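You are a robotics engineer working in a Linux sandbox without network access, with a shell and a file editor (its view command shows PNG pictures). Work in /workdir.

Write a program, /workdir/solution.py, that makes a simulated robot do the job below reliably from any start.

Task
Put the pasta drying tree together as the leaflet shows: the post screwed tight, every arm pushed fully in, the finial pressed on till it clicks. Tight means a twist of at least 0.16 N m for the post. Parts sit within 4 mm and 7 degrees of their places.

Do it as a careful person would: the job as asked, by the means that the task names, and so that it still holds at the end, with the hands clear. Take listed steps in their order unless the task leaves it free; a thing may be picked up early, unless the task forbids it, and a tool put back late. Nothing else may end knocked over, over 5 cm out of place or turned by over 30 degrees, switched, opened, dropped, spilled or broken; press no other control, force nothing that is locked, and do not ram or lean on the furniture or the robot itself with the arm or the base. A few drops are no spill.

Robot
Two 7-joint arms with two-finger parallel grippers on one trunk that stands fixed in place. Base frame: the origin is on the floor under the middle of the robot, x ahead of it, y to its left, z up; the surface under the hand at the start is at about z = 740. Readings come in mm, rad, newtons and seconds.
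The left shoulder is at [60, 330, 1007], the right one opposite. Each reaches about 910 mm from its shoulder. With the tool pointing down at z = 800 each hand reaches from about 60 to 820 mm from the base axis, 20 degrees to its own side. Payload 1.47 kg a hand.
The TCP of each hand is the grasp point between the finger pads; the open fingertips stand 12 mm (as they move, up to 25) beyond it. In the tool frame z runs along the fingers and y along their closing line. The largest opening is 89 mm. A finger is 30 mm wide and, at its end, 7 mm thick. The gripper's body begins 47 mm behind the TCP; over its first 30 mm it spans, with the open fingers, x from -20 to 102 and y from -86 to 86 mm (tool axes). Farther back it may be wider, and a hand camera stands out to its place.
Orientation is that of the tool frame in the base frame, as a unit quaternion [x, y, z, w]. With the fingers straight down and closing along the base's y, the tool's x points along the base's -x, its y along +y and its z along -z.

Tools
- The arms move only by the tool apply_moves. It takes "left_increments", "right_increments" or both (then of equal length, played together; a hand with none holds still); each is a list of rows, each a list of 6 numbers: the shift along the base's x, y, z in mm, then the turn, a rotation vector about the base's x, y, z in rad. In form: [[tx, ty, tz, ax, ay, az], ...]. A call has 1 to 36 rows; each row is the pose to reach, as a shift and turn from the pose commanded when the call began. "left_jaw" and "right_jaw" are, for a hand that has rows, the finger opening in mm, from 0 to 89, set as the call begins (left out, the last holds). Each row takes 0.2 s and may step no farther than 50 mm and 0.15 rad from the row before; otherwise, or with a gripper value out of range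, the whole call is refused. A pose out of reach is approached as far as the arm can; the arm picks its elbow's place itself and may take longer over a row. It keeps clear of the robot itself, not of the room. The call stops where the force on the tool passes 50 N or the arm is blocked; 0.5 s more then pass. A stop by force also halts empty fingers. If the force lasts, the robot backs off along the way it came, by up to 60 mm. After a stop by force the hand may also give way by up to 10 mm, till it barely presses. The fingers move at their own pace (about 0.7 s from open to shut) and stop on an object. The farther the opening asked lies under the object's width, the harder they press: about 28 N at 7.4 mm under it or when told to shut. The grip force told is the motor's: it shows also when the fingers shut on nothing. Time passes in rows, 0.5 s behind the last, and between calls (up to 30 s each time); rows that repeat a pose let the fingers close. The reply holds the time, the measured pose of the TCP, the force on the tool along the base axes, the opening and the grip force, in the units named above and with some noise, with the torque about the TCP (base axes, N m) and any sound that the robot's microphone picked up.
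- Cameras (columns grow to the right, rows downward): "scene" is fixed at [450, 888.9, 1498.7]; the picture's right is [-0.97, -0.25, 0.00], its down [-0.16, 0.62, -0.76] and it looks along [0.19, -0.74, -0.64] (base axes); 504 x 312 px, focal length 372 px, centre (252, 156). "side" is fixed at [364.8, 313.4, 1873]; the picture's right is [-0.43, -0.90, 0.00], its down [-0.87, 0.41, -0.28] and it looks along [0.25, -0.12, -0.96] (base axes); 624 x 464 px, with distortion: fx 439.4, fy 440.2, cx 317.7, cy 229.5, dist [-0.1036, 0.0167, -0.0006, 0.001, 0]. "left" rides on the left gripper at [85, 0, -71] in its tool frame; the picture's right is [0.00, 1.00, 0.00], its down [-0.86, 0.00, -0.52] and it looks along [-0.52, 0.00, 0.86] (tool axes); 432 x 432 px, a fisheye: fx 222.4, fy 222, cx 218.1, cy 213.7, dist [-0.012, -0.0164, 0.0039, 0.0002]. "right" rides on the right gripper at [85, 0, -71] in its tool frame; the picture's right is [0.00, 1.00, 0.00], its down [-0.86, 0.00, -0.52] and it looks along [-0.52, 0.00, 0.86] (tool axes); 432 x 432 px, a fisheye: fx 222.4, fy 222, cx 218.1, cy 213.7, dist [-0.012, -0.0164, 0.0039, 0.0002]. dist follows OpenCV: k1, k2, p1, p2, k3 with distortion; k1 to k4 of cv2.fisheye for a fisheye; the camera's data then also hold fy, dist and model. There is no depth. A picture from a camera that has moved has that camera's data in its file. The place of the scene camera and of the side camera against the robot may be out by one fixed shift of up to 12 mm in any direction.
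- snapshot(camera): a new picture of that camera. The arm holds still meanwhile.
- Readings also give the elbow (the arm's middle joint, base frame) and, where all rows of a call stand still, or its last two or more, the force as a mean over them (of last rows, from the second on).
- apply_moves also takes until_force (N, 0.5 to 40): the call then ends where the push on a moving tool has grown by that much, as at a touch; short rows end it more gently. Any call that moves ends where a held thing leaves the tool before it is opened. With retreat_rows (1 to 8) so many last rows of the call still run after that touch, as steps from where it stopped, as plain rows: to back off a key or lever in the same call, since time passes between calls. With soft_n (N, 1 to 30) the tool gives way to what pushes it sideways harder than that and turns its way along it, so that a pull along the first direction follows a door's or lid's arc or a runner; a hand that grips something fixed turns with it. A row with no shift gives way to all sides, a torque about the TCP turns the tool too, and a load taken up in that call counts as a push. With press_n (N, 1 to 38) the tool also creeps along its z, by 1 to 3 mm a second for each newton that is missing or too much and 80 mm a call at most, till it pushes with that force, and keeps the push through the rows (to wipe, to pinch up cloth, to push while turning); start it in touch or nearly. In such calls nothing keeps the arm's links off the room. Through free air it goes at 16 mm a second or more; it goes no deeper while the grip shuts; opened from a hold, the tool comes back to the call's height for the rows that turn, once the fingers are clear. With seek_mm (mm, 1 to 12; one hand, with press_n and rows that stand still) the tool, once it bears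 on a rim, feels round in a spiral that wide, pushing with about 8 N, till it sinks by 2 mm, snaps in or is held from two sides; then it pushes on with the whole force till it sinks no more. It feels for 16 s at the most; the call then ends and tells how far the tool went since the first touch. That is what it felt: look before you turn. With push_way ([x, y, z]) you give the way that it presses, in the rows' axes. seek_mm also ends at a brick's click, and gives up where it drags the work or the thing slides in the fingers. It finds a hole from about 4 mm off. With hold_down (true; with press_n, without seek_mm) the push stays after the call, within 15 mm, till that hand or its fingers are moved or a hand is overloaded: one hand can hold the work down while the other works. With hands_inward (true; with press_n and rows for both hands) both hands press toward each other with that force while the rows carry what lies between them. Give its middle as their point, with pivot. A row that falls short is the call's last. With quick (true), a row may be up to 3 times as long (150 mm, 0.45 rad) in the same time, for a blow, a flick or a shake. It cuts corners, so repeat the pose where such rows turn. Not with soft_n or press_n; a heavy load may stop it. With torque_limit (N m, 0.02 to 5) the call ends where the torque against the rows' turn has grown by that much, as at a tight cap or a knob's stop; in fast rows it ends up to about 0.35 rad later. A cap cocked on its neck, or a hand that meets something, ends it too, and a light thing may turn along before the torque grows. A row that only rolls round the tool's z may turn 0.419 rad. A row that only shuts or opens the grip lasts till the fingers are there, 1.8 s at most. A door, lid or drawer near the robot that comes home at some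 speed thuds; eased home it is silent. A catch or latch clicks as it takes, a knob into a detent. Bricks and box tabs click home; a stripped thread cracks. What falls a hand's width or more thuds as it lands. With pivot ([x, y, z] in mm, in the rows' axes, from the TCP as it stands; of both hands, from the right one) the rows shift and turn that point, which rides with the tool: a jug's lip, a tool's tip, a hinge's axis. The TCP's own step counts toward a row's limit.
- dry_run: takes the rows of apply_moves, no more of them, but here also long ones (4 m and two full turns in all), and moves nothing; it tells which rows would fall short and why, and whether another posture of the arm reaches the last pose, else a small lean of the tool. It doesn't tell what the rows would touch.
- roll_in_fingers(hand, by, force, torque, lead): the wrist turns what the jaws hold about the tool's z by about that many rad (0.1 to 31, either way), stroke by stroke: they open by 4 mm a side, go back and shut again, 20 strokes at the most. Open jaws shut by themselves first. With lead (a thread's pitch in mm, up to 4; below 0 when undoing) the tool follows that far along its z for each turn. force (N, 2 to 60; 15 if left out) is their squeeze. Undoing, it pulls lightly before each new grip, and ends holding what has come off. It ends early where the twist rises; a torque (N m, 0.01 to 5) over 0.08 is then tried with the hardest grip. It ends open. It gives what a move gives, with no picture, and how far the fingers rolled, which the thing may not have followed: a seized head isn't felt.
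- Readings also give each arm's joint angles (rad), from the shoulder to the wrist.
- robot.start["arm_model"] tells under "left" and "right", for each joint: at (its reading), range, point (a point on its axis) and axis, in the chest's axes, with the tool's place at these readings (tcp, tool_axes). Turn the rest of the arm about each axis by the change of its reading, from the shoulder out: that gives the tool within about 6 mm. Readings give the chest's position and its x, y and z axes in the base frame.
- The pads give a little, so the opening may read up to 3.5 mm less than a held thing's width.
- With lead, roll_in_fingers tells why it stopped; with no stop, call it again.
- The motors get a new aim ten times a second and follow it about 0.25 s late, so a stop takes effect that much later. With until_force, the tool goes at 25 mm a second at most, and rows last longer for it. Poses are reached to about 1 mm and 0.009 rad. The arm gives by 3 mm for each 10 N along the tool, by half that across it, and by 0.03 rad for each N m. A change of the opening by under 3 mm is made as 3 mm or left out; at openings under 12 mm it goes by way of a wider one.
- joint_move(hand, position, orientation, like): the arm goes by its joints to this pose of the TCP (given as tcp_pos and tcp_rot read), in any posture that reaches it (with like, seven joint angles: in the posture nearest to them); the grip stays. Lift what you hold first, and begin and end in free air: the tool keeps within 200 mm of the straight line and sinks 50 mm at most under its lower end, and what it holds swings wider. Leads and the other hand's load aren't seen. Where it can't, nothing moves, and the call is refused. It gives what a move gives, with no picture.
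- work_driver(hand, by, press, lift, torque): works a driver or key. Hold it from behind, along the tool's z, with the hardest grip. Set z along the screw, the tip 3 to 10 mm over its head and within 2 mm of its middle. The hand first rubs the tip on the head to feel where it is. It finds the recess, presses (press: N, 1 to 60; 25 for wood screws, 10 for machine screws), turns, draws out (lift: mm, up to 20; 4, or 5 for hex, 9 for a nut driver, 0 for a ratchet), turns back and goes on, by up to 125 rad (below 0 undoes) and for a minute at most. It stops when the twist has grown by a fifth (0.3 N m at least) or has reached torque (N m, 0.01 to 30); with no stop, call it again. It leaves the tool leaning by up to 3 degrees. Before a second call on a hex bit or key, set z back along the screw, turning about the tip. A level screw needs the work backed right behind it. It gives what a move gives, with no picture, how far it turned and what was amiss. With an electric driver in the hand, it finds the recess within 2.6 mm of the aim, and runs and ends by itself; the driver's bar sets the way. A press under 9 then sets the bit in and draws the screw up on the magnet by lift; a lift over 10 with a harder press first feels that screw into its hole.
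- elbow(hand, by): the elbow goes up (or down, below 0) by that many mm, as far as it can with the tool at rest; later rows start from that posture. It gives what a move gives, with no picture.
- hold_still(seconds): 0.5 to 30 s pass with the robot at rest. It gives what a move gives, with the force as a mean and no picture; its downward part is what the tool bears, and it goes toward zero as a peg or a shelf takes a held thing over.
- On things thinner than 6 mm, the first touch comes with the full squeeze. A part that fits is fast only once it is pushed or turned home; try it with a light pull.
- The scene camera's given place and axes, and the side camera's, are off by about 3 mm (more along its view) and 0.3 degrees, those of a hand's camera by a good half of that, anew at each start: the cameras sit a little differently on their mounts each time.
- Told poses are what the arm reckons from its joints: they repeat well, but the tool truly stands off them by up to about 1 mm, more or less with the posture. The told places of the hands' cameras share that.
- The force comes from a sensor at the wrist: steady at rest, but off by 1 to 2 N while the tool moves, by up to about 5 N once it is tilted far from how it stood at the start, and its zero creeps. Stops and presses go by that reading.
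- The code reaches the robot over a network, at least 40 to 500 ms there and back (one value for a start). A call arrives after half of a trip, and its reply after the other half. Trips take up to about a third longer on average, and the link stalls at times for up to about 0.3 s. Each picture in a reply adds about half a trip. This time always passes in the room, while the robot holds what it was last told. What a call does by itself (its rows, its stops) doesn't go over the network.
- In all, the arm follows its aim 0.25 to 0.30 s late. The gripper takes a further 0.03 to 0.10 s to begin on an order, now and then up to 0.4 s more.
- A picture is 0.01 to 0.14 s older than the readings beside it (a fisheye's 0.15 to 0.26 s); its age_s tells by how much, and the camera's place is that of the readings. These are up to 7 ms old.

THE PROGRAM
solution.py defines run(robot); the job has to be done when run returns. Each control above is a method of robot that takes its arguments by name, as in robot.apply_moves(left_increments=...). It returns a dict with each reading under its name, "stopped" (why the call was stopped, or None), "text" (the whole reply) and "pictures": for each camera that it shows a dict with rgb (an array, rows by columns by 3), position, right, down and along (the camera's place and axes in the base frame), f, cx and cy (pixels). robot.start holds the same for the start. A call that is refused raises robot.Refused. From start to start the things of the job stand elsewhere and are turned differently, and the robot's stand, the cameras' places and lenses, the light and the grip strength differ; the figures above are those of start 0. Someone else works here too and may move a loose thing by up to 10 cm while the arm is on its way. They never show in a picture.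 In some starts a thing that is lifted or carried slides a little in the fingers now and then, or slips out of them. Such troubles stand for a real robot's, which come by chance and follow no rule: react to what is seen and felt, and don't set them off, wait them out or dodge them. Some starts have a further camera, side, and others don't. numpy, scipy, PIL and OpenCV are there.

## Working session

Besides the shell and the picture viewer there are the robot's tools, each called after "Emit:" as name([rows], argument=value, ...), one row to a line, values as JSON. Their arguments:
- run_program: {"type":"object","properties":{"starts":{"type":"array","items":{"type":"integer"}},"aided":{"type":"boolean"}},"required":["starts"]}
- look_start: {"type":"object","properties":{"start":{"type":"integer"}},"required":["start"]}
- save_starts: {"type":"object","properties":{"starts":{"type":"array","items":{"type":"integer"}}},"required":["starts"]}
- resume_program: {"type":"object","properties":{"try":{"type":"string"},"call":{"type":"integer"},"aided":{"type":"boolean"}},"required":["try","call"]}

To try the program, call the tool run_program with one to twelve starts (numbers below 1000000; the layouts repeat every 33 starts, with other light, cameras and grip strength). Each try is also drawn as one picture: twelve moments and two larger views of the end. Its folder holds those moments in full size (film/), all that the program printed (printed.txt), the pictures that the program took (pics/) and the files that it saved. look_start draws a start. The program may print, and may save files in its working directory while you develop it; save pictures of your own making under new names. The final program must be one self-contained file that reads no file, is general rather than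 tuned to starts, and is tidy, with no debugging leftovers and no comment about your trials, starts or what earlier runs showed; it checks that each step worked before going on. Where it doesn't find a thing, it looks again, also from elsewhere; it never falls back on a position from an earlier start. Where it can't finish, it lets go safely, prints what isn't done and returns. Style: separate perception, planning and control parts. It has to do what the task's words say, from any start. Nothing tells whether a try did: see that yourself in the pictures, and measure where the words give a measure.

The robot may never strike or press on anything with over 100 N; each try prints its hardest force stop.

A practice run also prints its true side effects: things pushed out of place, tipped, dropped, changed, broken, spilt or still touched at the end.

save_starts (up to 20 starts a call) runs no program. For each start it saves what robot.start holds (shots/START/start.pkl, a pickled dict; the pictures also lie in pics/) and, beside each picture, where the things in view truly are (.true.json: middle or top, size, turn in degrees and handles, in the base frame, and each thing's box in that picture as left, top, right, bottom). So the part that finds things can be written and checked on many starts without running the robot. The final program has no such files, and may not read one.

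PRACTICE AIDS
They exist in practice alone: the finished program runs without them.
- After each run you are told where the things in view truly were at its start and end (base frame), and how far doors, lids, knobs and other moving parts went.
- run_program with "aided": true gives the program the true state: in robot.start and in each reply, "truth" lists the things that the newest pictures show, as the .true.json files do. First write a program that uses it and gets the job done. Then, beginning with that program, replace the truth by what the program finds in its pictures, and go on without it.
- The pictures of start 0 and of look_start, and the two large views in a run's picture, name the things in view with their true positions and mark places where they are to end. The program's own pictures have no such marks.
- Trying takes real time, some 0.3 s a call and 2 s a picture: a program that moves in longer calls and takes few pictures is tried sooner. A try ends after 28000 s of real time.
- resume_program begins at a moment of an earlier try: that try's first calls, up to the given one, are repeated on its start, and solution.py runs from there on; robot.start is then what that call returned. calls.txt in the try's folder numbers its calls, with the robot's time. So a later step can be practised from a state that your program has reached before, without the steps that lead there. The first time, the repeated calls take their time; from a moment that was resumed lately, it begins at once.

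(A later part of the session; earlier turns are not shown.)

View /workdir/runs/035_start79/film.png

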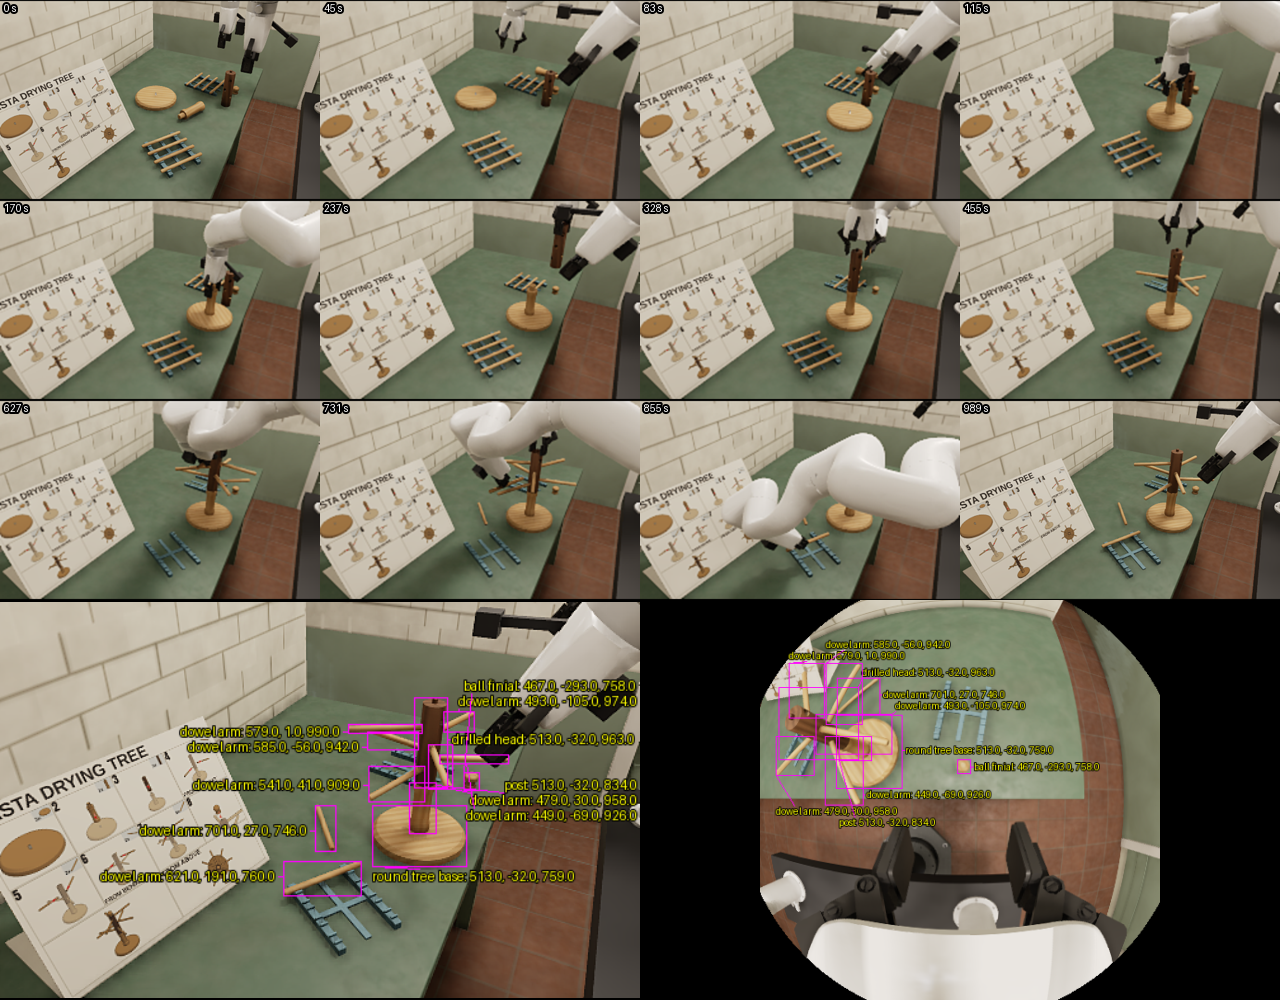

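```bash
cd /workdir/runs; sed -n '424,606p' 035_start79/log.txt | grep -v snap | cut -c1-150 | sed 's/STOP stopped in row.*/STOP/' | awk 'NR<125'
```

```text
[304 512] == fit_arm
[304 512] GRASP left arm [547.4 237.2 760. ] tilt 45 drop 11 sense -1 cost 0.6
[305 515]   L J [579.5 288.3 843. ] F [-0.6 -1.4 -2.3] Tz -0.03 w 29.4   Jerr 0.04
[306 516]   L 2 [575.9 282.6 826.8] F [-0.6 -1.5 -2.4] Tz -0.03 w 29.4  
[307 516]     fit arm share 1.00 moved [0.1 1.9 0. ] turn 0.1 at [504.5 171.6 760. ] ERR [0.3 0.2 0. ]
[308 517]   L 2 [575.8 285.4 827.1] F [-0.4 -1.5 -2.2] Tz -0.06 w 29.4  
[309 521]   L 16 [565.3 266.7 777.2] F [-0.4 -1.5 -2.4] Tz -0.06 w 29.4 until_=4  
[310 522]   L 1 [565.3 266.8 777.2] F [-0.4 -1.5 -2.3] Tz -0.05 w 11.5  
[311 523]   L 2 [564.7 266.7 795.3] F [-0.6 -1.3 -2.6] Tz -0.02 w 11.5  
[312 524]   L 4 [579.9 288.4 842.9] F [-0.4 -1.4 -2.5] Tz -0.04 w 11.5  
[313 526]   L J [ 565.4  265.9 1008.7] F [-0.5 -1.  -1. ] Tz 0.04 w 11.5   Jerr 0.02
[314 527]   R 1 [ 516.3  -40.7 1041.5] F [ 0.2 -0.1 -0.2] Tz 0.0 w 60.2  
[315 527]     fit head share 0.94 moved [-1.5 -0.9  0. ] turn 0.0 at [516.4 -40.9 876. ] ERR [-0.6 -1.9  0. ]
[316 528]   R 2 [ 516.4  -40.8 1041.6] F [-0.1  0.2  0. ] Tz 0.0 w 60.2  
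[317 530]   R 7 [ 517.   -40.9 1041.9] F [ 0.1 -0.3 -0.1] Tz 0.0 w 60.2  
[318 532]   R 1 [ 516.9  -40.7 1042. ] F [-0.1 -0.3  0. ] Tz 0.0 w 41.6  
[319 535]   R 13 [ 515.7  -40.  1041.9] F [-1.5  1.1  0.1] Tz 0.02 w 41.6  
[320 536]   R 1 [ 516.2  -40.2 1041.9] F [-2.9  1.   3. ] Tz 0.03 w 41.6  
[321 538]   L 7 [ 544.6  135.9 1008. ] F [-0.5 -0.6 -0.9] Tz 0.04 w 11.5  
[322 540]   L 4 [ 539.9  103.6 1008.5] F [-0.8 -0.8 -1.1] Tz 0.07 w 11.5  
[323 540]     fit head share 0.97 moved [ 1.5 -0.2  0. ] turn 0.0 at [517.9 -41.1 876. ] ERR [ 0.9 -1.1  0. ]
[323 540]     fit arm share 1.00 moved [ 0.5  0.5 -0.1] turn 0.1 at [523.   -7.6 991.5] ERR [1.2 0.5 0.3]
[323 540]     hole 5 turn 0.5 rise 1.5 share 1.00
[324 541]   L 2 [ 539.9  103.8 1008.5] F [-0.7 -0.8 -1.2] Tz 0.06 w 11.5  
[325 546]   L 29 [ 533.7   61.5 1009.3] F [-0.6 -0.2 -1.3] Tz 0.03 w 11.5 until_=5 STOP
[325 546]     short 0.4 arm
[326 548]   L 5 [ 534.3   60.  1009.7] F [-0.7  6.7  1.2] Tz -0.04 w 11.5 press_=7  
[327 549]   L 1 [ 531.9   54.3 1008.5] F [-0.9 -0.7 -1. ] Tz 0.08 w 29.4  
[328 550]   L 3 [ 536.5   73.5 1042. ] F [-0.8 -1.  -1. ] Tz 0.05 w 29.4  
[329 552]   L 6 [ 625.4  125.3 1057.1] F [-0.8 -1.  -0.8] Tz 0.06 w 29.4  
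[330 552]     fit arm share 1.00 moved [-0.1  0.   0. ] turn 0.7 at [516.5 -50.  991.5] ERR [-0.6  0.2 -3.1]
[330 552]     arm 5 -2.2
[330 552] >>> Arm 6 is in its hole.
[330 552] == fit_arm
[330 552] GRASP left arm [511.2 262.1 760. ] tilt 45 drop 11 sense -1 cost 0.6
[331 554]   L J [543.3 313.2 842.9] F [-0.4 -1.5 -2.2] Tz -0.05 w 29.4   Jerr 0.04
[332 555]   L 2 [539.9 307.8 827.3] F [-0.6 -1.4 -2.3] Tz -0.03 w 29.4  
[333 555]     fit arm share 1.00 moved [-0.7  0.6  0. ] turn 0.1 at [467.6 195.2 760. ] ERR [ 0.4 -0.2  0. ]
[334 556]   L 2 [539.2 309.  827.1] F [-0.6 -1.4 -2.5] Tz -0.02 w 29.4  
[335 560]   L 16 [528.4 290.5 777.3] F [-0.4 -1.3 -2.5] Tz -0.04 w 29.4 until_=4  
[336 561]   L 1 [528.4 290.5 777.3] F [-0.5 -1.4 -2.4] Tz -0.04 w 11.5  
[337 562]   L 2 [528.4 290.8 795.7] F [-0.3 -1.6 -2.5] Tz -0.07 w 11.5  
[338 564]   L 4 [543.6 313.2 842.7] F [-0.7 -1.4 -2.8] Tz -0.03 w 11.5  
[339 565]   L J [ 565.5  264.  1025.5] F [-0.5 -0.6 -1. ] Tz 0.04 w 11.5   Jerr 0.05
[340 566]   R 1 [ 516.5  -41.5 1042.1] F [0.1 0.  0. ] Tz 0.0 w 59.5  
[341 566]     fit head share 0.93 moved [-1.5  0.7  0. ] turn 0.0 at [516.4 -40.4 876. ] ERR [-0.6 -1.4  0. ]
[342 567]   R 2 [ 517.   -40.3 1042. ] F [ 0.   0.  -0.1] Tz 0.0 w 59.5  
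[343 570]   R 7 [ 517.   -40.8 1042.1] F [0.3 0.  0. ] Tz 0.0 w 59.5  
[344 571]   R 1 [ 516.9  -40.7 1042.3] F [0.1 0.4 0.1] Tz 0.0 w 41.9  
[345 574]   R 13 [ 516.5  -40.6 1042.4] F [-0.5  1.1  0.1] Tz -0.02 w 41.9  
[346 575]   R 1 [ 516.6  -40.3 1042.4] F [-0.8  0.8  3.9] Tz -0.02 w 41.9  
[347 577]   L 7 [ 544.1  136.4 1024.9] F [-0.4 -0.7 -1.2] Tz 0.02 w 11.5  
[348 579]   L 4 [ 538.8  103.1 1025.2] F [-0.7 -0.6 -1.1] Tz 0.06 w 11.5  
[349 579]     fit head share 0.88 moved [ 1.9 -0.3  0. ] turn 0.0 at [518.3 -40.7 876. ] ERR [ 1.3 -0.7  0. ]
[349 579]     fit arm share 1.00 moved [ 0.4  0.  -0. ] turn 0.1 at [ 522.1   -8.6 1007.8] ERR [ 1.   0.5 -0.1]
[349 579]     hole 6 turn -0.6 rise 3.2 share 0.96
[350 580]   L 2 [ 541.8  102.5 1024.9] F [-0.8 -0.7 -1.3] Tz 0.07 w 11.5  
[351 586]   L 28 [ 535.5   60.9 1025.1] F [-0.8 -0.4 -1. ] Tz 0.05 w 11.5 until_=5 STOP
[351 586]     short -0.9 arm
[352 587]   L 5 [ 536.5   58.8 1025.8] F [-0.6  7.3  0.7] Tz -0.1 w 11.5 press_=7  
[353 588]   L 1 [ 534.2   53.4 1024.6] F [-0.5 -0.9 -1.1] Tz 0.03 w 29.4  
[354 590]   L 3 [ 539.    72.1 1058.2] F [-0.8 -0.8 -1.1] Tz 0.06 w 29.4  
[355 592]   L 6 [ 627.2  124.2 1072.8] F [-1.  -1.2 -1.4] Tz 0.08 w 29.4  
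[356 592]     fit arm share 1.00 moved [-0.3  0.   0. ] turn 0.1 at [ 516.5  -49.5 1007.5] ERR [-0.4  1.3 -3.1]
[356 592]     arm 6 -3.0
[356 592] >>> Arm 7 is in its hole.
[356 592] == fit_arm
[356 592] GRASP left arm [621.7 190.7 760. ] tilt 45 drop 11 sense -1 cost 0.8
[357 593]   L J [654.  242.2 842.8] F [-0.7 -1.6 -2.6] Tz -0.03 w 29.4   Jerr 0.04
[358 594]   L 2 [650.5 235.7 827.3] F [-0.7 -1.4 -2.4] Tz -0.02 w 29.4  
[359 594]     fit arm share 0.99 moved [-0.2  0.5  0. ] turn 0.2 at [578.8 123.5 760. ] ERR [ 0.8 -0.   0. ]
[360 596]   L 2 [650.8 236.  827.4] F [-0.6 -1.5 -2.4] Tz -0.03 w 29.4  
[361 599]   L 16 [639.8 219.5 776.6] F [-0.7 -1.4 -2.1] Tz -0.02 w 29.4 until_=4  
[362 600]   L 1 [639.7 219.5 776.6] F [-0.5 -1.3 -2.4] Tz -0.03 w 11.5  
[363 601]   L 2 [639.9 219.5 795. ] F [-0.5 -1.5 -2.5] Tz -0.05 w 11.5  
[364 603]   L 4 [653.9 241.5 842.7] F [-0.5 -1.7 -2.9] Tz -0.06 w 11.5  
[365 605]   L J [ 565.8  265.6 1040.2] F [-0.6 -0.8 -1. ] Tz 0.05 w 11.5   Jerr 0.01
[366 606]   R 1 [ 516.8  -41.2 1042.5] F [ 0.  -0.1 -0.6] Tz 0.01 w 60.2  
[367 606]     fit head share 0.84 moved [-1.6  0.2  0. ] turn 0.0 at [516.7 -40.5 876. ] ERR [-0.3 -1.5  0. ]
[368 607]   R 2 [ 516.7  -41.2 1042.5] F [ 0.  -0.1 -0.3] Tz 0.0 w 60.2  
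[369 609]   R 7 [ 516.7  -40.8 1041.6] F [ 0.2 -0.1 -0.2] Tz 0.01 w 60.2  
[370 610]   R 1 [ 516.7  -40.9 1041.8] F [0.  0.1 0. ] Tz 0.01 w 41.9  
[371 614]   R 13 [ 516.4  -40.  1041.8] F [-1.8  0.3  0.4] Tz -0.02 w 41.9  
[372 615]   R 1 [ 516.3  -40.5 1041.8] F [-1.9  0.7  3.2] Tz -0.01 w 41.9  
[373 617]   L 7 [ 544.6  137.  1039.6] F [-0.5 -0.7 -1. ] Tz 0.03 w 11.5  
[374 618]   L 4 [ 539.5  104.6 1039.8] F [-0.6 -0.9 -1.1] Tz 0.05 w 11.5  
[375 618]     fit head share 0.98 moved [ 1.8 -0.3  0. ] turn 0.0 at [518.5 -40.8 876. ] ERR [1.5 0.2 0. ]
[375 618]     fit arm share 0.93 moved [ 0.4  0.2 -0. ] turn 0.1 at [ 522.1   -7.5 1023.1] ERR [0.5 0.6 0.2]
[375 618]     hole 7 turn 1.1 rise 3.5 share 1.00
[376 619]   L 2 [ 539.3  104.8 1039.9] F [-0.5 -0.6 -1.2] Tz 0.03 w 11.5  
[377 625]   L 29 [ 532.9   60.6 1040.8] F [-0.5 -0.4 -0.7] Tz 0.03 w 11.5 until_=5 STOP
[377 625]     short -1.9 arm
[378 627]   L 5 [ 533.4   59.3 1041.4] F [-1.   6.5  1.7] Tz -0.14 w 11.5 press_=7  
[379 629]   L 1 [ 533.    60.5 1041.2] F [-0.5 -0.8 -0.7] Tz 0.04 w 29.4  
[380 630]   L 3 [ 533.8   65.7 1072.4] F [-0.7 -0.9 -0.9] Tz 0.05 w 29.4  
[381 631]   L 2 [ 535.9   72.8 1073.7] F [-0.5 -0.9 -0.8] Tz 0.03 w 29.4  
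[382 633]   L 6 [ 624.3  124.7 1088.4] F [-0.7 -0.6 -0.9] Tz 0.06 w 29.4  
[383 633]     fit arm share 1.00 moved [-0.  0.  0.] turn 0.6 at [ 517.3  -49.7 1023.5] ERR [-0.6  2.6 -3.1]
[383 633]     arm 7 -3.2
[383 633] >>> Arm 8 is in its hole.
[383 633] == look_over
[384 634]   R 1 [ 516.7  -41.6 1041.9] F [-0.1  0.  -0.3] Tz 0.01 w 60.2  
[385 635]   R 3 [ 516.5  -39.9 1083.3] F [ 0.3  0.  -0.2] Tz 0.0 w 60.2  
[386 637]   L 1 [ 624.1  124.5 1088.4] F [-0.7 -1.  -1. ] Tz 0.05 w 0.0  
[387 638]   R 1 [ 516.6  -40.1 1083.2] F [ 0.1  0.1 -0.3] Tz 0.0 w 0.0  
[388 641]   R J [ 353.9 -289.9 1145.1] F [-0.3  0.1  0.5] Tz 0.01 w 0.0   Jerr 0.01
[389 642]   L J [ 536.    23.7 1132.5] F [-0.3 -0.7 -0.6] Tz 0.01 w 0.0   Jerr 0.01
[390 643]   L 1 [ 535.8   23.4 1133.3] F [-0.4 -0.6 -0.7] Tz 0.01 w 0.0  
[391 643]     armpattern 218 was 217 [0.1 0.1 0.3 0.3 0.5 0.  0.  0.4]
[391 643]     fit arm share 1.00 moved [-0.1 -0.1  0. ] turn 0.6 at [523.9 -48.  943.5] ERR [ 1.9 -2.1 -1.1]
[391 643]     arm 2 2.0
[391 643]     fit arm share 1.00 moved [-0.1  0.1  0. ] turn 0.4 at [525.6 -35.2 911.5] ERR [ 2.8 -0.4 -0.1]
[391 643]     arm 0 1.4
[391 643]     fit arm share 1.00 moved [0.  0.3 0. ] turn 0.1 at [509.6 -39.3 927.5] ERR [ 0.9 -0.9 -1.1]
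[391 643]     arm 1 1.1
[391 643]     fit arm share 1.00 moved [-0.4  0.   0. ] turn 0.3 at [519.3 -31.8 959.5] ERR [ 1.5 -1.  -0.1]
[391 643]     arm 3 None
[391 643]     fit arm share 1.00 moved [0.1 0.  0. ] turn 1.7 at [ 513.1  -33.6 1007.5] ERR [ 1.8 -1.5 -1.1]
[391 643]     arm 6 0.2
[391 643]     fit arm share 0.00 moved [0. 0. 0.] turn 0.0 at [ 517.4  -49.7 1023.5] ERR [-0.2 -1.4 -1.1]
[391 643]     arm 7 None
[391 643]     fit arm share 1.00 moved [0.1 0.7 0. ] turn 0.6 at [527.5 -41.3 991.5] ERR [ 2.4 -1.  -1.1]
[391 643]     arm 5 1.6
[391 643]     fit arm share 1.00 moved [-0.  0.  0.] turn 0.9 at [511.4 -46.2 975.5] ERR [ 0.6 -1.6 -1.1]
```

```bash
cd /workdir/runs; sed -n '137,160p' 035_start79/log.txt | cut -c1-150 | sed 's/STOP stopped in row.*/STOP/'; grep "survey\|armpattern\|  arm [0-9]\|hole [0-9]\|short" 035_start79/log.txt | cut -c1-170 | head -100
```

```text
[93 182] == tighten
[94 185]   L 12 [515.3 -38.5 879.9] F [-0.1  0.3  0. ] Tz 0.0 w 59.5  
[95 186]   R 1 [ 353.8 -290.5 1145.2] F [-0.2  0.1  0.2] Tz 0.0 w 0.0  
[96 189]   R J [ 484.4 -207.9 1117.3] F [ 0.1 -0.1  0.1] Tz 0.01 w 0.0   Jerr 0.03
[97 191]   R J [ 585.9 -160.1  863.4] F [ 0.5 -0.1 -0.9] Tz 0.05 w 0.0   Jerr 0.03
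[98 192]   R 4 [ 572.2 -137.6  823.6] F [ 0.7  0.1 -0.4] Tz 0.1 w 0.0  
[99 196]   R 18 [ 564.6 -122.4  789.6] F [ 0.9  0.3 -0.1] Tz 0.09 w 0.0 until_=3 STOP
[100 198]   R 5 [ 564.7 -122.6  789.4] F [-2.4 -2.9 14.3] Tz 0.17 w 0.0 press_=15  
[101 200]   L 1 [515.6 -39.2 880.9] F [ 2.5 -2.1  0.5] Tz 0.02 w 41.9  
[102 201]   L 21 [515.9 -38.9 880.8] F [1.7 0.2 0.3] Tz -0.25 w 41.6 torque=0.22 STOP
[103 202]   L 2 [515.9 -38.8 880.8] F [1.7 0.1 0.2] Tz -0.02 w 41.6  
[104 203]   L 2 [515.9 -38.8 880.8] F [1.3 0.  0.3] Tz 0.25 w 41.6  
[105 204]   L 2 [515.9 -38.8 880.8] F [ 1.3 -0.3  0.4] Tz 0.3 w 41.6  
[106 205]   L 2 [516.  -38.7 880.8] F [ 1.5 -0.2  0. ] Tz 0.33 w 41.6  
[107 206]   L 2 [516.  -38.7 880.8] F [ 1.3 -0.2  0.1] Tz 0.4 w 41.6  
[108 207]   L 1 [515.7 -38.8 881. ] F [0.2 0.1 0.1] Tz 0.0 w 59.5  
[108 207] >>> The post is tight, at 0.39 N m.
[109 208]   R 5 [ 585.2 -160.7  856. ] F [ 0.3  0.2 -0.5] Tz 0.06 w 0.0  
[110 209]   R 2 [ 585.8 -159.8  863.7] F [ 1.  -0.1 -0.6] Tz 0.12 w 0.0  
[111 211]   L 5 [516.7 -38.4 949.7] F [0.1 0.  0. ] Tz 0.01 w 59.5  
[112 212]   L 1 [516.7 -38.4 949.6] F [-0.2 -0.1  0.2] Tz 0.0 w 0.0  
[113 217]   L 22 [516.  -39.1 924.9] F [-0.3  0.2  1. ] Tz 0.0 w 0.0 until_=3 STOP
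[113 217]     proud 0.6413601349978535
[114 218]   L 3 [515.9 -37.9 950. ] F [-0.2  0.   0. ] Tz 0.0 w 0.0  
[54 100]     short -0.5 post
[133 247]     short -1.1 head
[167 299]     hole 0 turn 2.0 rise 0.5 share 1.00
[169 306]     short -0.5 arm
[175 313]     arm 0 -0.7
[197 344]     hole 1 turn 1.1 rise 0.3 share 1.00
[199 351]     short 0.2 arm
[205 358]     arm 1 -0.2
[227 389]     hole 2 turn -0.9 rise 0.6 share 1.00
[229 395]     short 0.2 arm
[235 403]     arm 2 -0.2
[257 432]     hole 3 turn 0.4 rise 0.1 share 1.00
[259 439]     short -0.6 arm
[265 447]     arm 3 0.5
[296 498]     hole 4 turn -0.5 rise 0.5 share 1.00
[298 505]     short 1.5 arm
[304 512]     arm 4 -0.5
[323 540]     hole 5 turn 0.5 rise 1.5 share 1.00
[325 546]     short 0.4 arm
[330 552]     arm 5 -2.2
[349 579]     hole 6 turn -0.6 rise 3.2 share 0.96
[351 586]     short -0.9 arm
[356 592]     arm 6 -3.0
[375 618]     hole 7 turn 1.1 rise 3.5 share 1.00
[377 625]     short -1.9 arm
[383 633]     arm 7 -3.2
[391 643]     armpattern 218 was 217 [0.1 0.1 0.3 0.3 0.5 0.  0.  0.4]
[391 643]     arm 2 2.0
[391 643]     arm 0 1.4
[391 643]     arm 1 1.1
[391 643]     arm 3 None
[391 643]     arm 6 0.2
[391 643]     arm 7 None
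[391 643]     arm 5 1.6
[391 643]     arm 4 1.3
[391 643]     survey {2: 1.5, 0: 1.5, 1: 1.5, 6: 0.7, 5: 1.3, 4: 1.3} ERR [ 1.3 -1.4  0. ]
[395 650]     armpattern 218 was 218 [0.3 0.  0.4 0.4 0.3 0.5 0.1 0.5]
[395 650]     arm 2 1.8
[395 650]     arm 0 None
[395 650]     arm 1 -0.2
[395 650]     arm 3 None
[395 650]     arm 6 -1.3
[395 650]     arm 7 -0.0
[395 650]     arm 5 1.0
[395 650]     arm 4 0.6
[395 650]     survey {2: 0.5, 1: 0.5, 6: 0.0, 7: -1.1, 5: 0.3, 4: 0.3} ERR [ 0.7 -0.2  0. ]
[399 655]     armpattern 218 was 218 [0.2 0.1 0.4 0.3 0.3 0.5 0.  0.4]
[399 655]     arm 2 None
[399 655]     arm 0 0.3
[399 655]     arm 1 2.5
[399 655]     arm 3 None
[399 655]     arm 6 0.8
[399 655]     arm 7 1.7
[399 655]     arm 5 None
[399 655]     arm 4 2.4
[399 655]     survey {0: 1.5, 1: 1.5, 6: 0.5, 7: 1.1, 4: 1.1} ERR [1.8 0.3 0. ]
[404 657]     armpattern 219 was 218 [0.2 0.2 0.2 0.1 0.4 0.2 0.2]
[418 675]     armpattern 250 was 219 [0.2 0.2 0.  0.  0.1 0.2 0. ]
[453 732]     hole 3 turn 3.8 rise -0.1 share 0.00
[459 741]     armpattern 54 was 22 [0.5 0.1 0.1 0.  0.2 0.1 0. ]
[471 757]     hole 3 turn 4.2 rise 0.0 share 0.00
[477 765]     armpattern 54 was 22 [0.5 0.1 0.1 0.  0.2 0.1 0. ]
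[503 801]     hole 3 turn 4.5 rise 0.3 share 0.00
[509 810]     armpattern 54 was 22 [0.3 0.1 0.1 0.  0.2 0.2 0. ]
[521 825]     hole 3 turn 2.4 rise -0.1 share 0.00
[527 834]     armpattern 54 was 22 [0.3 0.1 0.1 0.  0.2 0.2 0. ]
[553 871]     hole 3 turn 3.9 rise 0.1 share 0.00
[559 880]     armpattern 54 was 22 [0.3 0.1 0.1 0.  0.2 0.2 0. ]
[571 896]     hole 3 turn 7.2 rise 0.4 share 0.00
[577 904]     armpattern 54 was 22 [0.3 0.1 0.1 0.  0.2 0.2 0. ]
[605 944]     hole 3 turn 3.7 rise -0.1 share 0.00
[611 952]     armpattern 69 was 36 [0.5 0.  0.1 0.  0.2 0.1 0. ]
[623 967]     hole 3 turn 2.8 rise -0.0 share 0.00
```

```bash
cd /workdir/runs; sed -n '588,750p' 035_start79/log.txt | grep -v "snap" | cut -c1-175 | sed 's/STOP stopped in row.*/STOP/' | awk 'NR>16' | head -125
```

```text
[399 655]     arm 4 2.4
[399 655]     survey {0: 1.5, 1: 1.5, 6: 0.5, 7: 1.1, 4: 1.1} ERR [1.8 0.3 0. ]
[399 655] >>> Setback: an arm has not stayed in its hole.
[399 655] == take_stock
[400 657]   L J [ 353.6  290.5 1145.1] F [-0.2  1.2  2.4] Tz -0.09 w 0.0   Jerr 0.01
[402 657]     find arm 760 | 0.97 [ 488.9 -632.3] ERR [ -18.1 -522.3 -197. ] | 0.92 [ 589.  -632.2] ERR [  82.  -522.2 -197. ]
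[402 657]     find arm 746 | 1.03 [ 497.8 -641.9] ERR [  -9.2 -531.9 -211. ] | 0.87 [ 609.6 -642.2] ERR [ 102.6 -532.2 -211. ]
[402 657]     find arm 772 | 0.95 [ 496.4 -624.4] ERR [ -10.6 -514.4 -185. ] | 0.88 [ 626.7 -624.4] ERR [ 119.7 -514.4 -185. ]
[403 657]     find arm 760
[403 657]     find arm 746
[403 657]     find arm 772
[404 657]     find arm 760 | 1.90 [ 560.8 -193.4] ERR [ 101.8 -110.4 -149. ] | 0.66 [ 684.5 -629.9] ERR [ 177.5 -519.9 -197. ]
[404 657]     find arm 746 | 1.90 [ 564.6 -199.5] ERR [ 105.6 -116.5 -163. ] | 0.60 [ 640.1 -640.7] ERR [ 133.1 -530.7 -211. ]
[404 657]     find arm 772 | 1.90 [ 557.7 -188. ] ERR [  98.7 -105.  -137. ] | 0.64 [ 678.3 -620.5] ERR [ 171.3 -510.5 -185. ]
[404 657]     armpattern 219 was 218 [0.2 0.2 0.2 0.1 0.4 0.2 0.2]
[404 657] == inspect
[405 662]   R J [ 538.2 -212.5  842.4] F [-0.4 -6.5 30.2] Tz 0.29 w 0.0   Jerr 0.07
[407 664]   R J [ 634.1 -232.6  828.2] F [-0.2  0.1  5.4] Tz -0.01 w 0.0   Jerr 0.02
[408 664]     fit arm share 0.00 moved [ 1.4 -0.3  0. ] turn 3.8 at [ 549.8 -272.7  760. ] ERR [  43.  -56. -151.]
[408 664]     find arm 760
[408 664]     triangulated arm [ 560.8 -193.4  760. ] [15.6 98.8  0. ] ERR [  46.8  -56.4 -151. ]
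[408 664] == fit_arm
[408 664] == shift
[408 664] GRASP right arm [ 560.8 -193.4  760. ] tilt 0 drop 9 sense 1 cost 0.5
[409 666]   R J [ 558.5 -315.5  948.6] F [ 0.1 -0.2 -0.3] Tz 0.01 w 0.0  HEARD thud, thud, thud Jerr 0.04
[410 668]   R J [ 560.7 -193.1  839.7] F [-0.1 -0.1 -0.1] Tz 0.0 w 0.0   Jerr 0.02
[411 668]   R 1 [ 560.6 -192.9  839.7] F [-0.3  0.  -0.2] Tz 0.0 w 28.2  
[412 670]   R 2 [ 560.3 -193.2  826. ] F [-0.1  0.   0.1] Tz 0.0 w 28.2  
[413 670]     fit arm share 0.00 moved [ 5.4 -0.7  0. ] turn 1.7 at [ 553.8 -273.1  760. ] ERR [  56.9  -84.7 -149. ]
[413 670]     find arm 760
[413 670] >>> Setback: the arm is not where it was.
[413 670] == take_stock
[414 671]   R 2 [ 560.6 -193.   840.2] F [ 0.1 -0.3 -0.1] Tz 0.0 w 28.2  
[415 673]   R J [ 332.7 -258.2  918.9] F [-0.1 -0.1  0. ] Tz 0.0 w 28.2   Jerr 0.01
[416 675]   R J [ 354.3 -290.1 1144.3] F [-0.3 -0.2  0.1] Tz 0.03 w 28.2   Jerr 0.01
[418 675]     find arm 760 | 1.34 [534.9  78. ] ERR [ 1.9  6.  14. ] | 1.29 [692.8  38.7] ERR [-8.2 11.7 14. ]
[418 675]     find arm 746 | 1.91 [535.8  71.8] ERR [ 2.8 -0.2  0. ] | 1.52 [702.3  30. ] ERR [1.3 3.  0. ]
[418 675]     find arm 772 | 1.22 [525.4  83.1] ERR [-7.6 11.1 26. ] | 1.20 [682.5  48.6] ERR [-18.5  21.6  26. ]
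[418 675]     armpattern 250 was 219 [0.2 0.2 0.  0.  0.1 0.2 0. ]
[418 675] == inspect
[419 679]   L J [526.3 350.2 948. ] F [-0.2 -1.  -1.7] Tz -0.05 w 0.0   Jerr 0.0
[420 681]   L J [560.4 152.6 825.3] F [-0.1 -1.3 -2.1] Tz -0.06 w 0.0   Jerr 0.02
[422 684]   L J [495.  222.4 839.1] F [-0.1  0.4  2.1] Tz -0.02 w 0.0   Jerr 0.11
[423 686]   L J [527.5  53.  825.3] F [-0.2  0.1  0.6] Tz 0.02 w 0.0   Jerr 0.01
[424 686]     fit arm share 1.00 moved [-2.1 -1.1  0. ] turn 0.5 at [453.7  69.3 746. ] ERR [ 0.7 -0.6  0. ]
[424 686]     fit arm share 0.93 moved [-1.1  1.1  3.9] turn 0.3 at [452.6  70.4 749.9] ERR [-0.4  0.4  3.5]
[424 686]     fit arm share 0.93 moved [-1.1 -0.9 -3.1] turn 0.3 at [452.6  70.4 749.9] ERR [-0.4  0.4  3.6]
[424 686]     fit arm share 0.93 moved [ -1.1  -3.  -10.1] turn 0.3 at [452.6  70.4 749.9] ERR [-0.4  0.4  3.6]
[424 686]     fit arm share 0.93 moved [ -1.1  -5.1 -17. ] turn 0.3 at [452.6  70.4 750. ] ERR [-0.4  0.5  3.6]
[424 686]     fit arm share 0.54 moved [-0.  -1.1 -3.6] turn 0.8 at [453.8  76.5 770.4] ERR [ 0.7  6.3 23.4]
[424 686]     fit arm share 0.54 moved [-0.  -1.7 -5.6] turn 0.6 at [453.8  77.9 775.4] ERR [ 0.8  7.9 28.6]
[424 686]     triangulated arm [532.6  72.4 749.5] [100.    2.6  -0.4] ERR [-0.4  0.4  3.5]
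[424 686] == fit_arm
[424 686] GRASP left arm [532.6  72.4 749.5] tilt 35 drop 4.5 sense -1 cost 4.3
[425 689]   L J [568.1 314.6 820.2] F [-0.1  1.1  1.6] Tz -0.04 w 0.0   Jerr 0.01
[426 692]   L J [779.5 192.5 965.8] F [-0.4  0.3  1.3] Tz 0.02 w 0.0   Jerr 0.03
[427 694]   L J [584.4 101.  843.7] F [ 0.  -1.4 -3.4] Tz -0.14 w 0.0   Jerr 0.01
[428 695]   L 1 [584.2 101.1 843.3] F [-0.3 -1.6 -3.4] Tz -0.13 w 28.2  
[429 696]   L 2 [578.   94.6 823.1] F [-0.2 -1.4 -3.2] Tz -0.11 w 28.2  
[430 696]     fit arm share 0.94 moved [-0.5  0.2  0. ] turn 0.2 at [452.2  70.6 749.9] ERR [-0.8  0.4  3.5]
[431 697]   L 2 [578.1  94.7 823.3] F [-0.2 -1.6 -3.3] Tz -0.13 w 28.2  
[432 701]   L 16 [561.9  80.2 773.6] F [ 0.  -0.9 -2.8] Tz -0.11 w 28.2 until_=4  
[433 702]   L 1 [561.8  80.1 773.6] F [-0.1 -1.9 -3.1] Tz -0.14 w 11.5  
[434 703]   L 2 [561.4  80.2 791.3] F [-0.2 -1.4 -3.6] Tz -0.12 w 11.5  
[435 704]   L 4 [583.9 101.  843.5] F [ 0.  -1.5 -3.6] Tz -0.13 w 11.5  
[436 707]   L J [642.3 242.1 985. ] F [-0.2 -1.3 -1.5] Tz -0.03 w 11.5   Jerr 0.03
[437 711]   R J [ 518.8  -39.4 1083.3] F [-0.1 -0.1 -0.1] Tz 0.0 w 28.2   Jerr 0.06
[438 712]   R 1 [ 518.6  -39.4 1083.3] F [-0.2  0.  -0.2] Tz 0.0 w 62.1  
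[439 712]     fit base share 0.69 moved [-6.4  6.   0. ] turn 0.0 at [512.5 -32.7 740. ] ERR [-0.5 -0.7  0. ]
[439 712]     find base 753
[439 712]     fit head share 0.70 moved [-0.2 -0.5  0. ] turn 0.0 at [512.3 -33.2 876. ] ERR [-0.7 -1.2  0. ]
[440 714]   R 2 [ 511.7  -33.6 1082.9] F [-0.2 -0.1 -0.1] Tz 0.0 w 62.1  
[441 716]   R 7 [ 512.5  -33.4 1056. ] F [-0.2 -0.1  0.1] Tz 0.0 w 62.1 until_=4  
[442 716]     fit head share 0.85 moved [0.2 0.  0. ] turn 0.0 at [512.5 -33.2 876. ] ERR [-0.5 -1.2  0. ]
[443 717]   R 2 [ 512.4  -33.4 1056. ] F [-0.1  0.   0.1] Tz 0.01 w 62.1  
[444 718]   R 2 [ 512.3  -33.1 1055.9] F [-0.1  0.   0. ] Tz 0.01 w 62.1  
[445 719]   R 1 [ 512.6  -33.6 1056. ] F [-0.3 -0.3  0.2] Tz 0.0 w 41.6  
[446 723]   R 16 [ 512.8  -33.  1056.5] F [-0.5  1.7  2.5] Tz -0.02 w 41.6  
[447 724]   R 1 [ 512.5  -33.5 1055.2] F [-0.2 -0.2 -0.1] Tz 0.0 w 60.2  
[448 726]   R 8 [ 512.7  -33.7 1055.6] F [-0.1 -0.1 -0.2] Tz 0.0 w 60.2  
[449 728]   R 1 [ 512.7  -33.6 1055.6] F [-0.2  0.   0.1] Tz 0.0 w 41.6  
[450 729]   R 1 [ 512.7  -33.5 1055.6] F [-0.8 -0.5  3. ] Tz 0.0 w 41.6  
[451 731]   L 7 [581.6 128.3 984.9] F [-0.3 -0.9 -1.2] Tz 0.0 w 11.5  
[452 732]   L 4 [569.2  97.7 984.5] F [-0.4 -0.9 -1.4] Tz 0.0 w 11.5  
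[453 732]     fit head share 0.74 moved [ 1.3 -0.6  0. ] turn 0.0 at [513.8 -33.8 876. ] ERR [ 0.8 -1.8 -1. ]
[453 732]     fit arm share 0.77 moved [ 0.6  2.5 -0.2] turn 0.2 at [526.1  -0.4 958.9] ERR [1.2 1.9 3.2]
[453 732]     hole 3 turn 3.8 rise -0.1 share 0.00
[453 732] >>> Setback: the next hole is not where it should be.
[453 732] == take_stock
[454 735]   L 9 [642.3 241.9 984.6] F [-0.5 -1.4 -1.4] Tz -0.01 w 11.5  
[455 736]   R 1 [ 512.5  -33.5 1052.6] F [-0.1  0.   0.2] Tz 0.0 w 60.2  
[456 737]   R 3 [ 512.6  -33.8 1083.7] F [-0.2 -0.1  0.1] Tz 0.0 w 60.2  
[457 741]   R J [ 353.2 -291.2 1145.7] F [-0.5  0.   0.4] Tz 0.01 w 60.2   Jerr 0.01
[459 741]     armpattern 54 was 22 [0.5 0.1 0.1 0.  0.2 0.1 0. ]
[459 741] == fit_arm
[460 743]   L J [635.6 243.9 984.6] F [-0.4 -1.  -1.2] Tz 0.0 w 11.5   Jerr 0.05
[461 746]   R J [ 513.7  -33.8 1083.2] F [-0.2 -0.2 -0.1] Tz 0.0 w 60.2   Jerr 0.06
[462 746]     fit base share 0.80 moved [-1.8  1.1  0. ] turn 0.0 at [512.  -32.7 740. ] ERR [-1.  -0.7  0. ]
[462 746]     find base 753
[462 746]     fit head share 0.88 moved [ 0.2 -0.6  0. ] turn 0.0 at [512.2 -33.2 876. ] ERR [-0.8 -1.2 -1. ]
[463 747]   R 2 [ 511.9  -33.2 1082.9] F [0.1 0.  0.2] Tz 0.0 w 60.2  
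[464 749]   R 7 [ 512.3  -33.  1055.4] F [-0.3 -0.2  0. ] Tz 0.0 w 60.2 until_=4  
[465 749]     fit head share 0.88 moved [0.6 0.3 0. ] turn 0.0 at [512.8 -32.9 876. ] ERR [-0.2 -0.9 -1. ]
[466 751]   R 2 [ 512.3  -33.  1055.6] F [-0.1 -0.1  0. ] Tz 0.0 w 60.2  
[467 752]   R 1 [ 512.3  -33.  1055.6] F [-0.2 -0.2  0.1] Tz 0.0 w 41.6  
[468 753]   R 1 [ 512.4  -33.  1055.6] F [-0.7 -0.2  2.9] Tz 0.0 w 41.6  
[469 755]   L 7 [581.3 125.5 984.5] F [-0.3 -1.  -1.3] Tz -0.01 w 11.5  
[470 757]   L 4 [568.9  95.9 984.4] F [-0.3 -1.  -1.3] Tz 0.0 w 11.5  
[471 757]     fit head share 0.75 moved [ 1.2 -0.5  0. ] turn 0.0 at [514.  -33.4 876. ] ERR [ 1.  -1.4 -1. ]
[471 757]     fit arm share 0.86 moved [ 0.2  1.3 -0.1] turn 0.1 at [526.   -1.1 959.3] ERR [1.1 3.2 4.2]
[471 757]     hole 3 turn 4.2 rise 0.0 share 0.00
[471 757] >>> Setback: the next hole is not where it should be.
[471 757] == take_stock
[472 759]   L 9 [635.6 243.9 985. ] F [-0.4 -1.3 -1.4] Tz -0.01 w 11.5  
[473 760]   R 1 [ 513.   -32.7 1053.1] F [ 0.1 -0.3  0. ] Tz -0.01 w 60.2  
[474 762]   R 3 [ 512.5  -33.8 1082.9] F [ 0.1 -0.2  0.3] Tz -0.01 w 60.2  
[475 765]   R J [ 353.4 -290.6 1145.6] F [-0.5  0.   0.1] Tz 0.01 w 60.2   Jerr 0.01
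[477 765]     armpattern 54 was 22 [0.5 0.1 0.1 0.  0.2 0.1 0. ]
[478 767]   L J [597.6 237.1 840.6] F [-0.3 -1.5 -1.8] Tz -0.05 w 11.5   Jerr 0.04
[479 768]   L 3 [598.3 237.5 812.8] F [-0.4 -1.3 -1.7] Tz -0.03 w 11.5  
[480 771]   L 18 [598.4 237.6 789. ] F [-0.1 -1.3 -1.1] Tz -0.03 w 11.5 until_=3 STOP
[481 772]   L 1 [598.3 237.6 789. ] F [-0.4 -1.1 -1.4] Tz -0.02 w 30.4  
[482 773]   L 2 [601.3 241.2 804.8] F [-0.2 -1.2 -1.7] Tz -0.03 w 30.4  
[483 774]   L 2 [603.1 244.8 814.6] F [-0.5 -1.2 -1.6] Tz -0.02 w 30.4  
```

```bash
cd /workdir; ls; wc -l src/*.py; ls runs | tail -30; df -h /workdir | tail -1; nproc
```

```text
__pycache__
build.sh
dev
exp
mk.sh
mont.py
pics
runs
shots
solution.py
src
src_v1
start0
summ.py
t1.py
t2.py
t3.py
v
   354 src/a_model.py
   747 src/b_perception.py
   560 src/c_planning.py
   173 src/d_control.py
   741 src/e_task.py
  2575 total
029_start58
030_start56
030_start58
031_start58
032_start58
033_start58
034_start61
034_start62
034_start63
034_start64
034_start65
034_start66
034_start67
034_start68
034_start69
034_start70
034_start71
034_start72
035_start73
035_start74
035_start75
035_start76
035_start77
035_start78
035_start79
035_start80
035_start81
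035_start82
035_start83
035_start84
/dev/vda        252G  3.2G   79G   4% /
2
```

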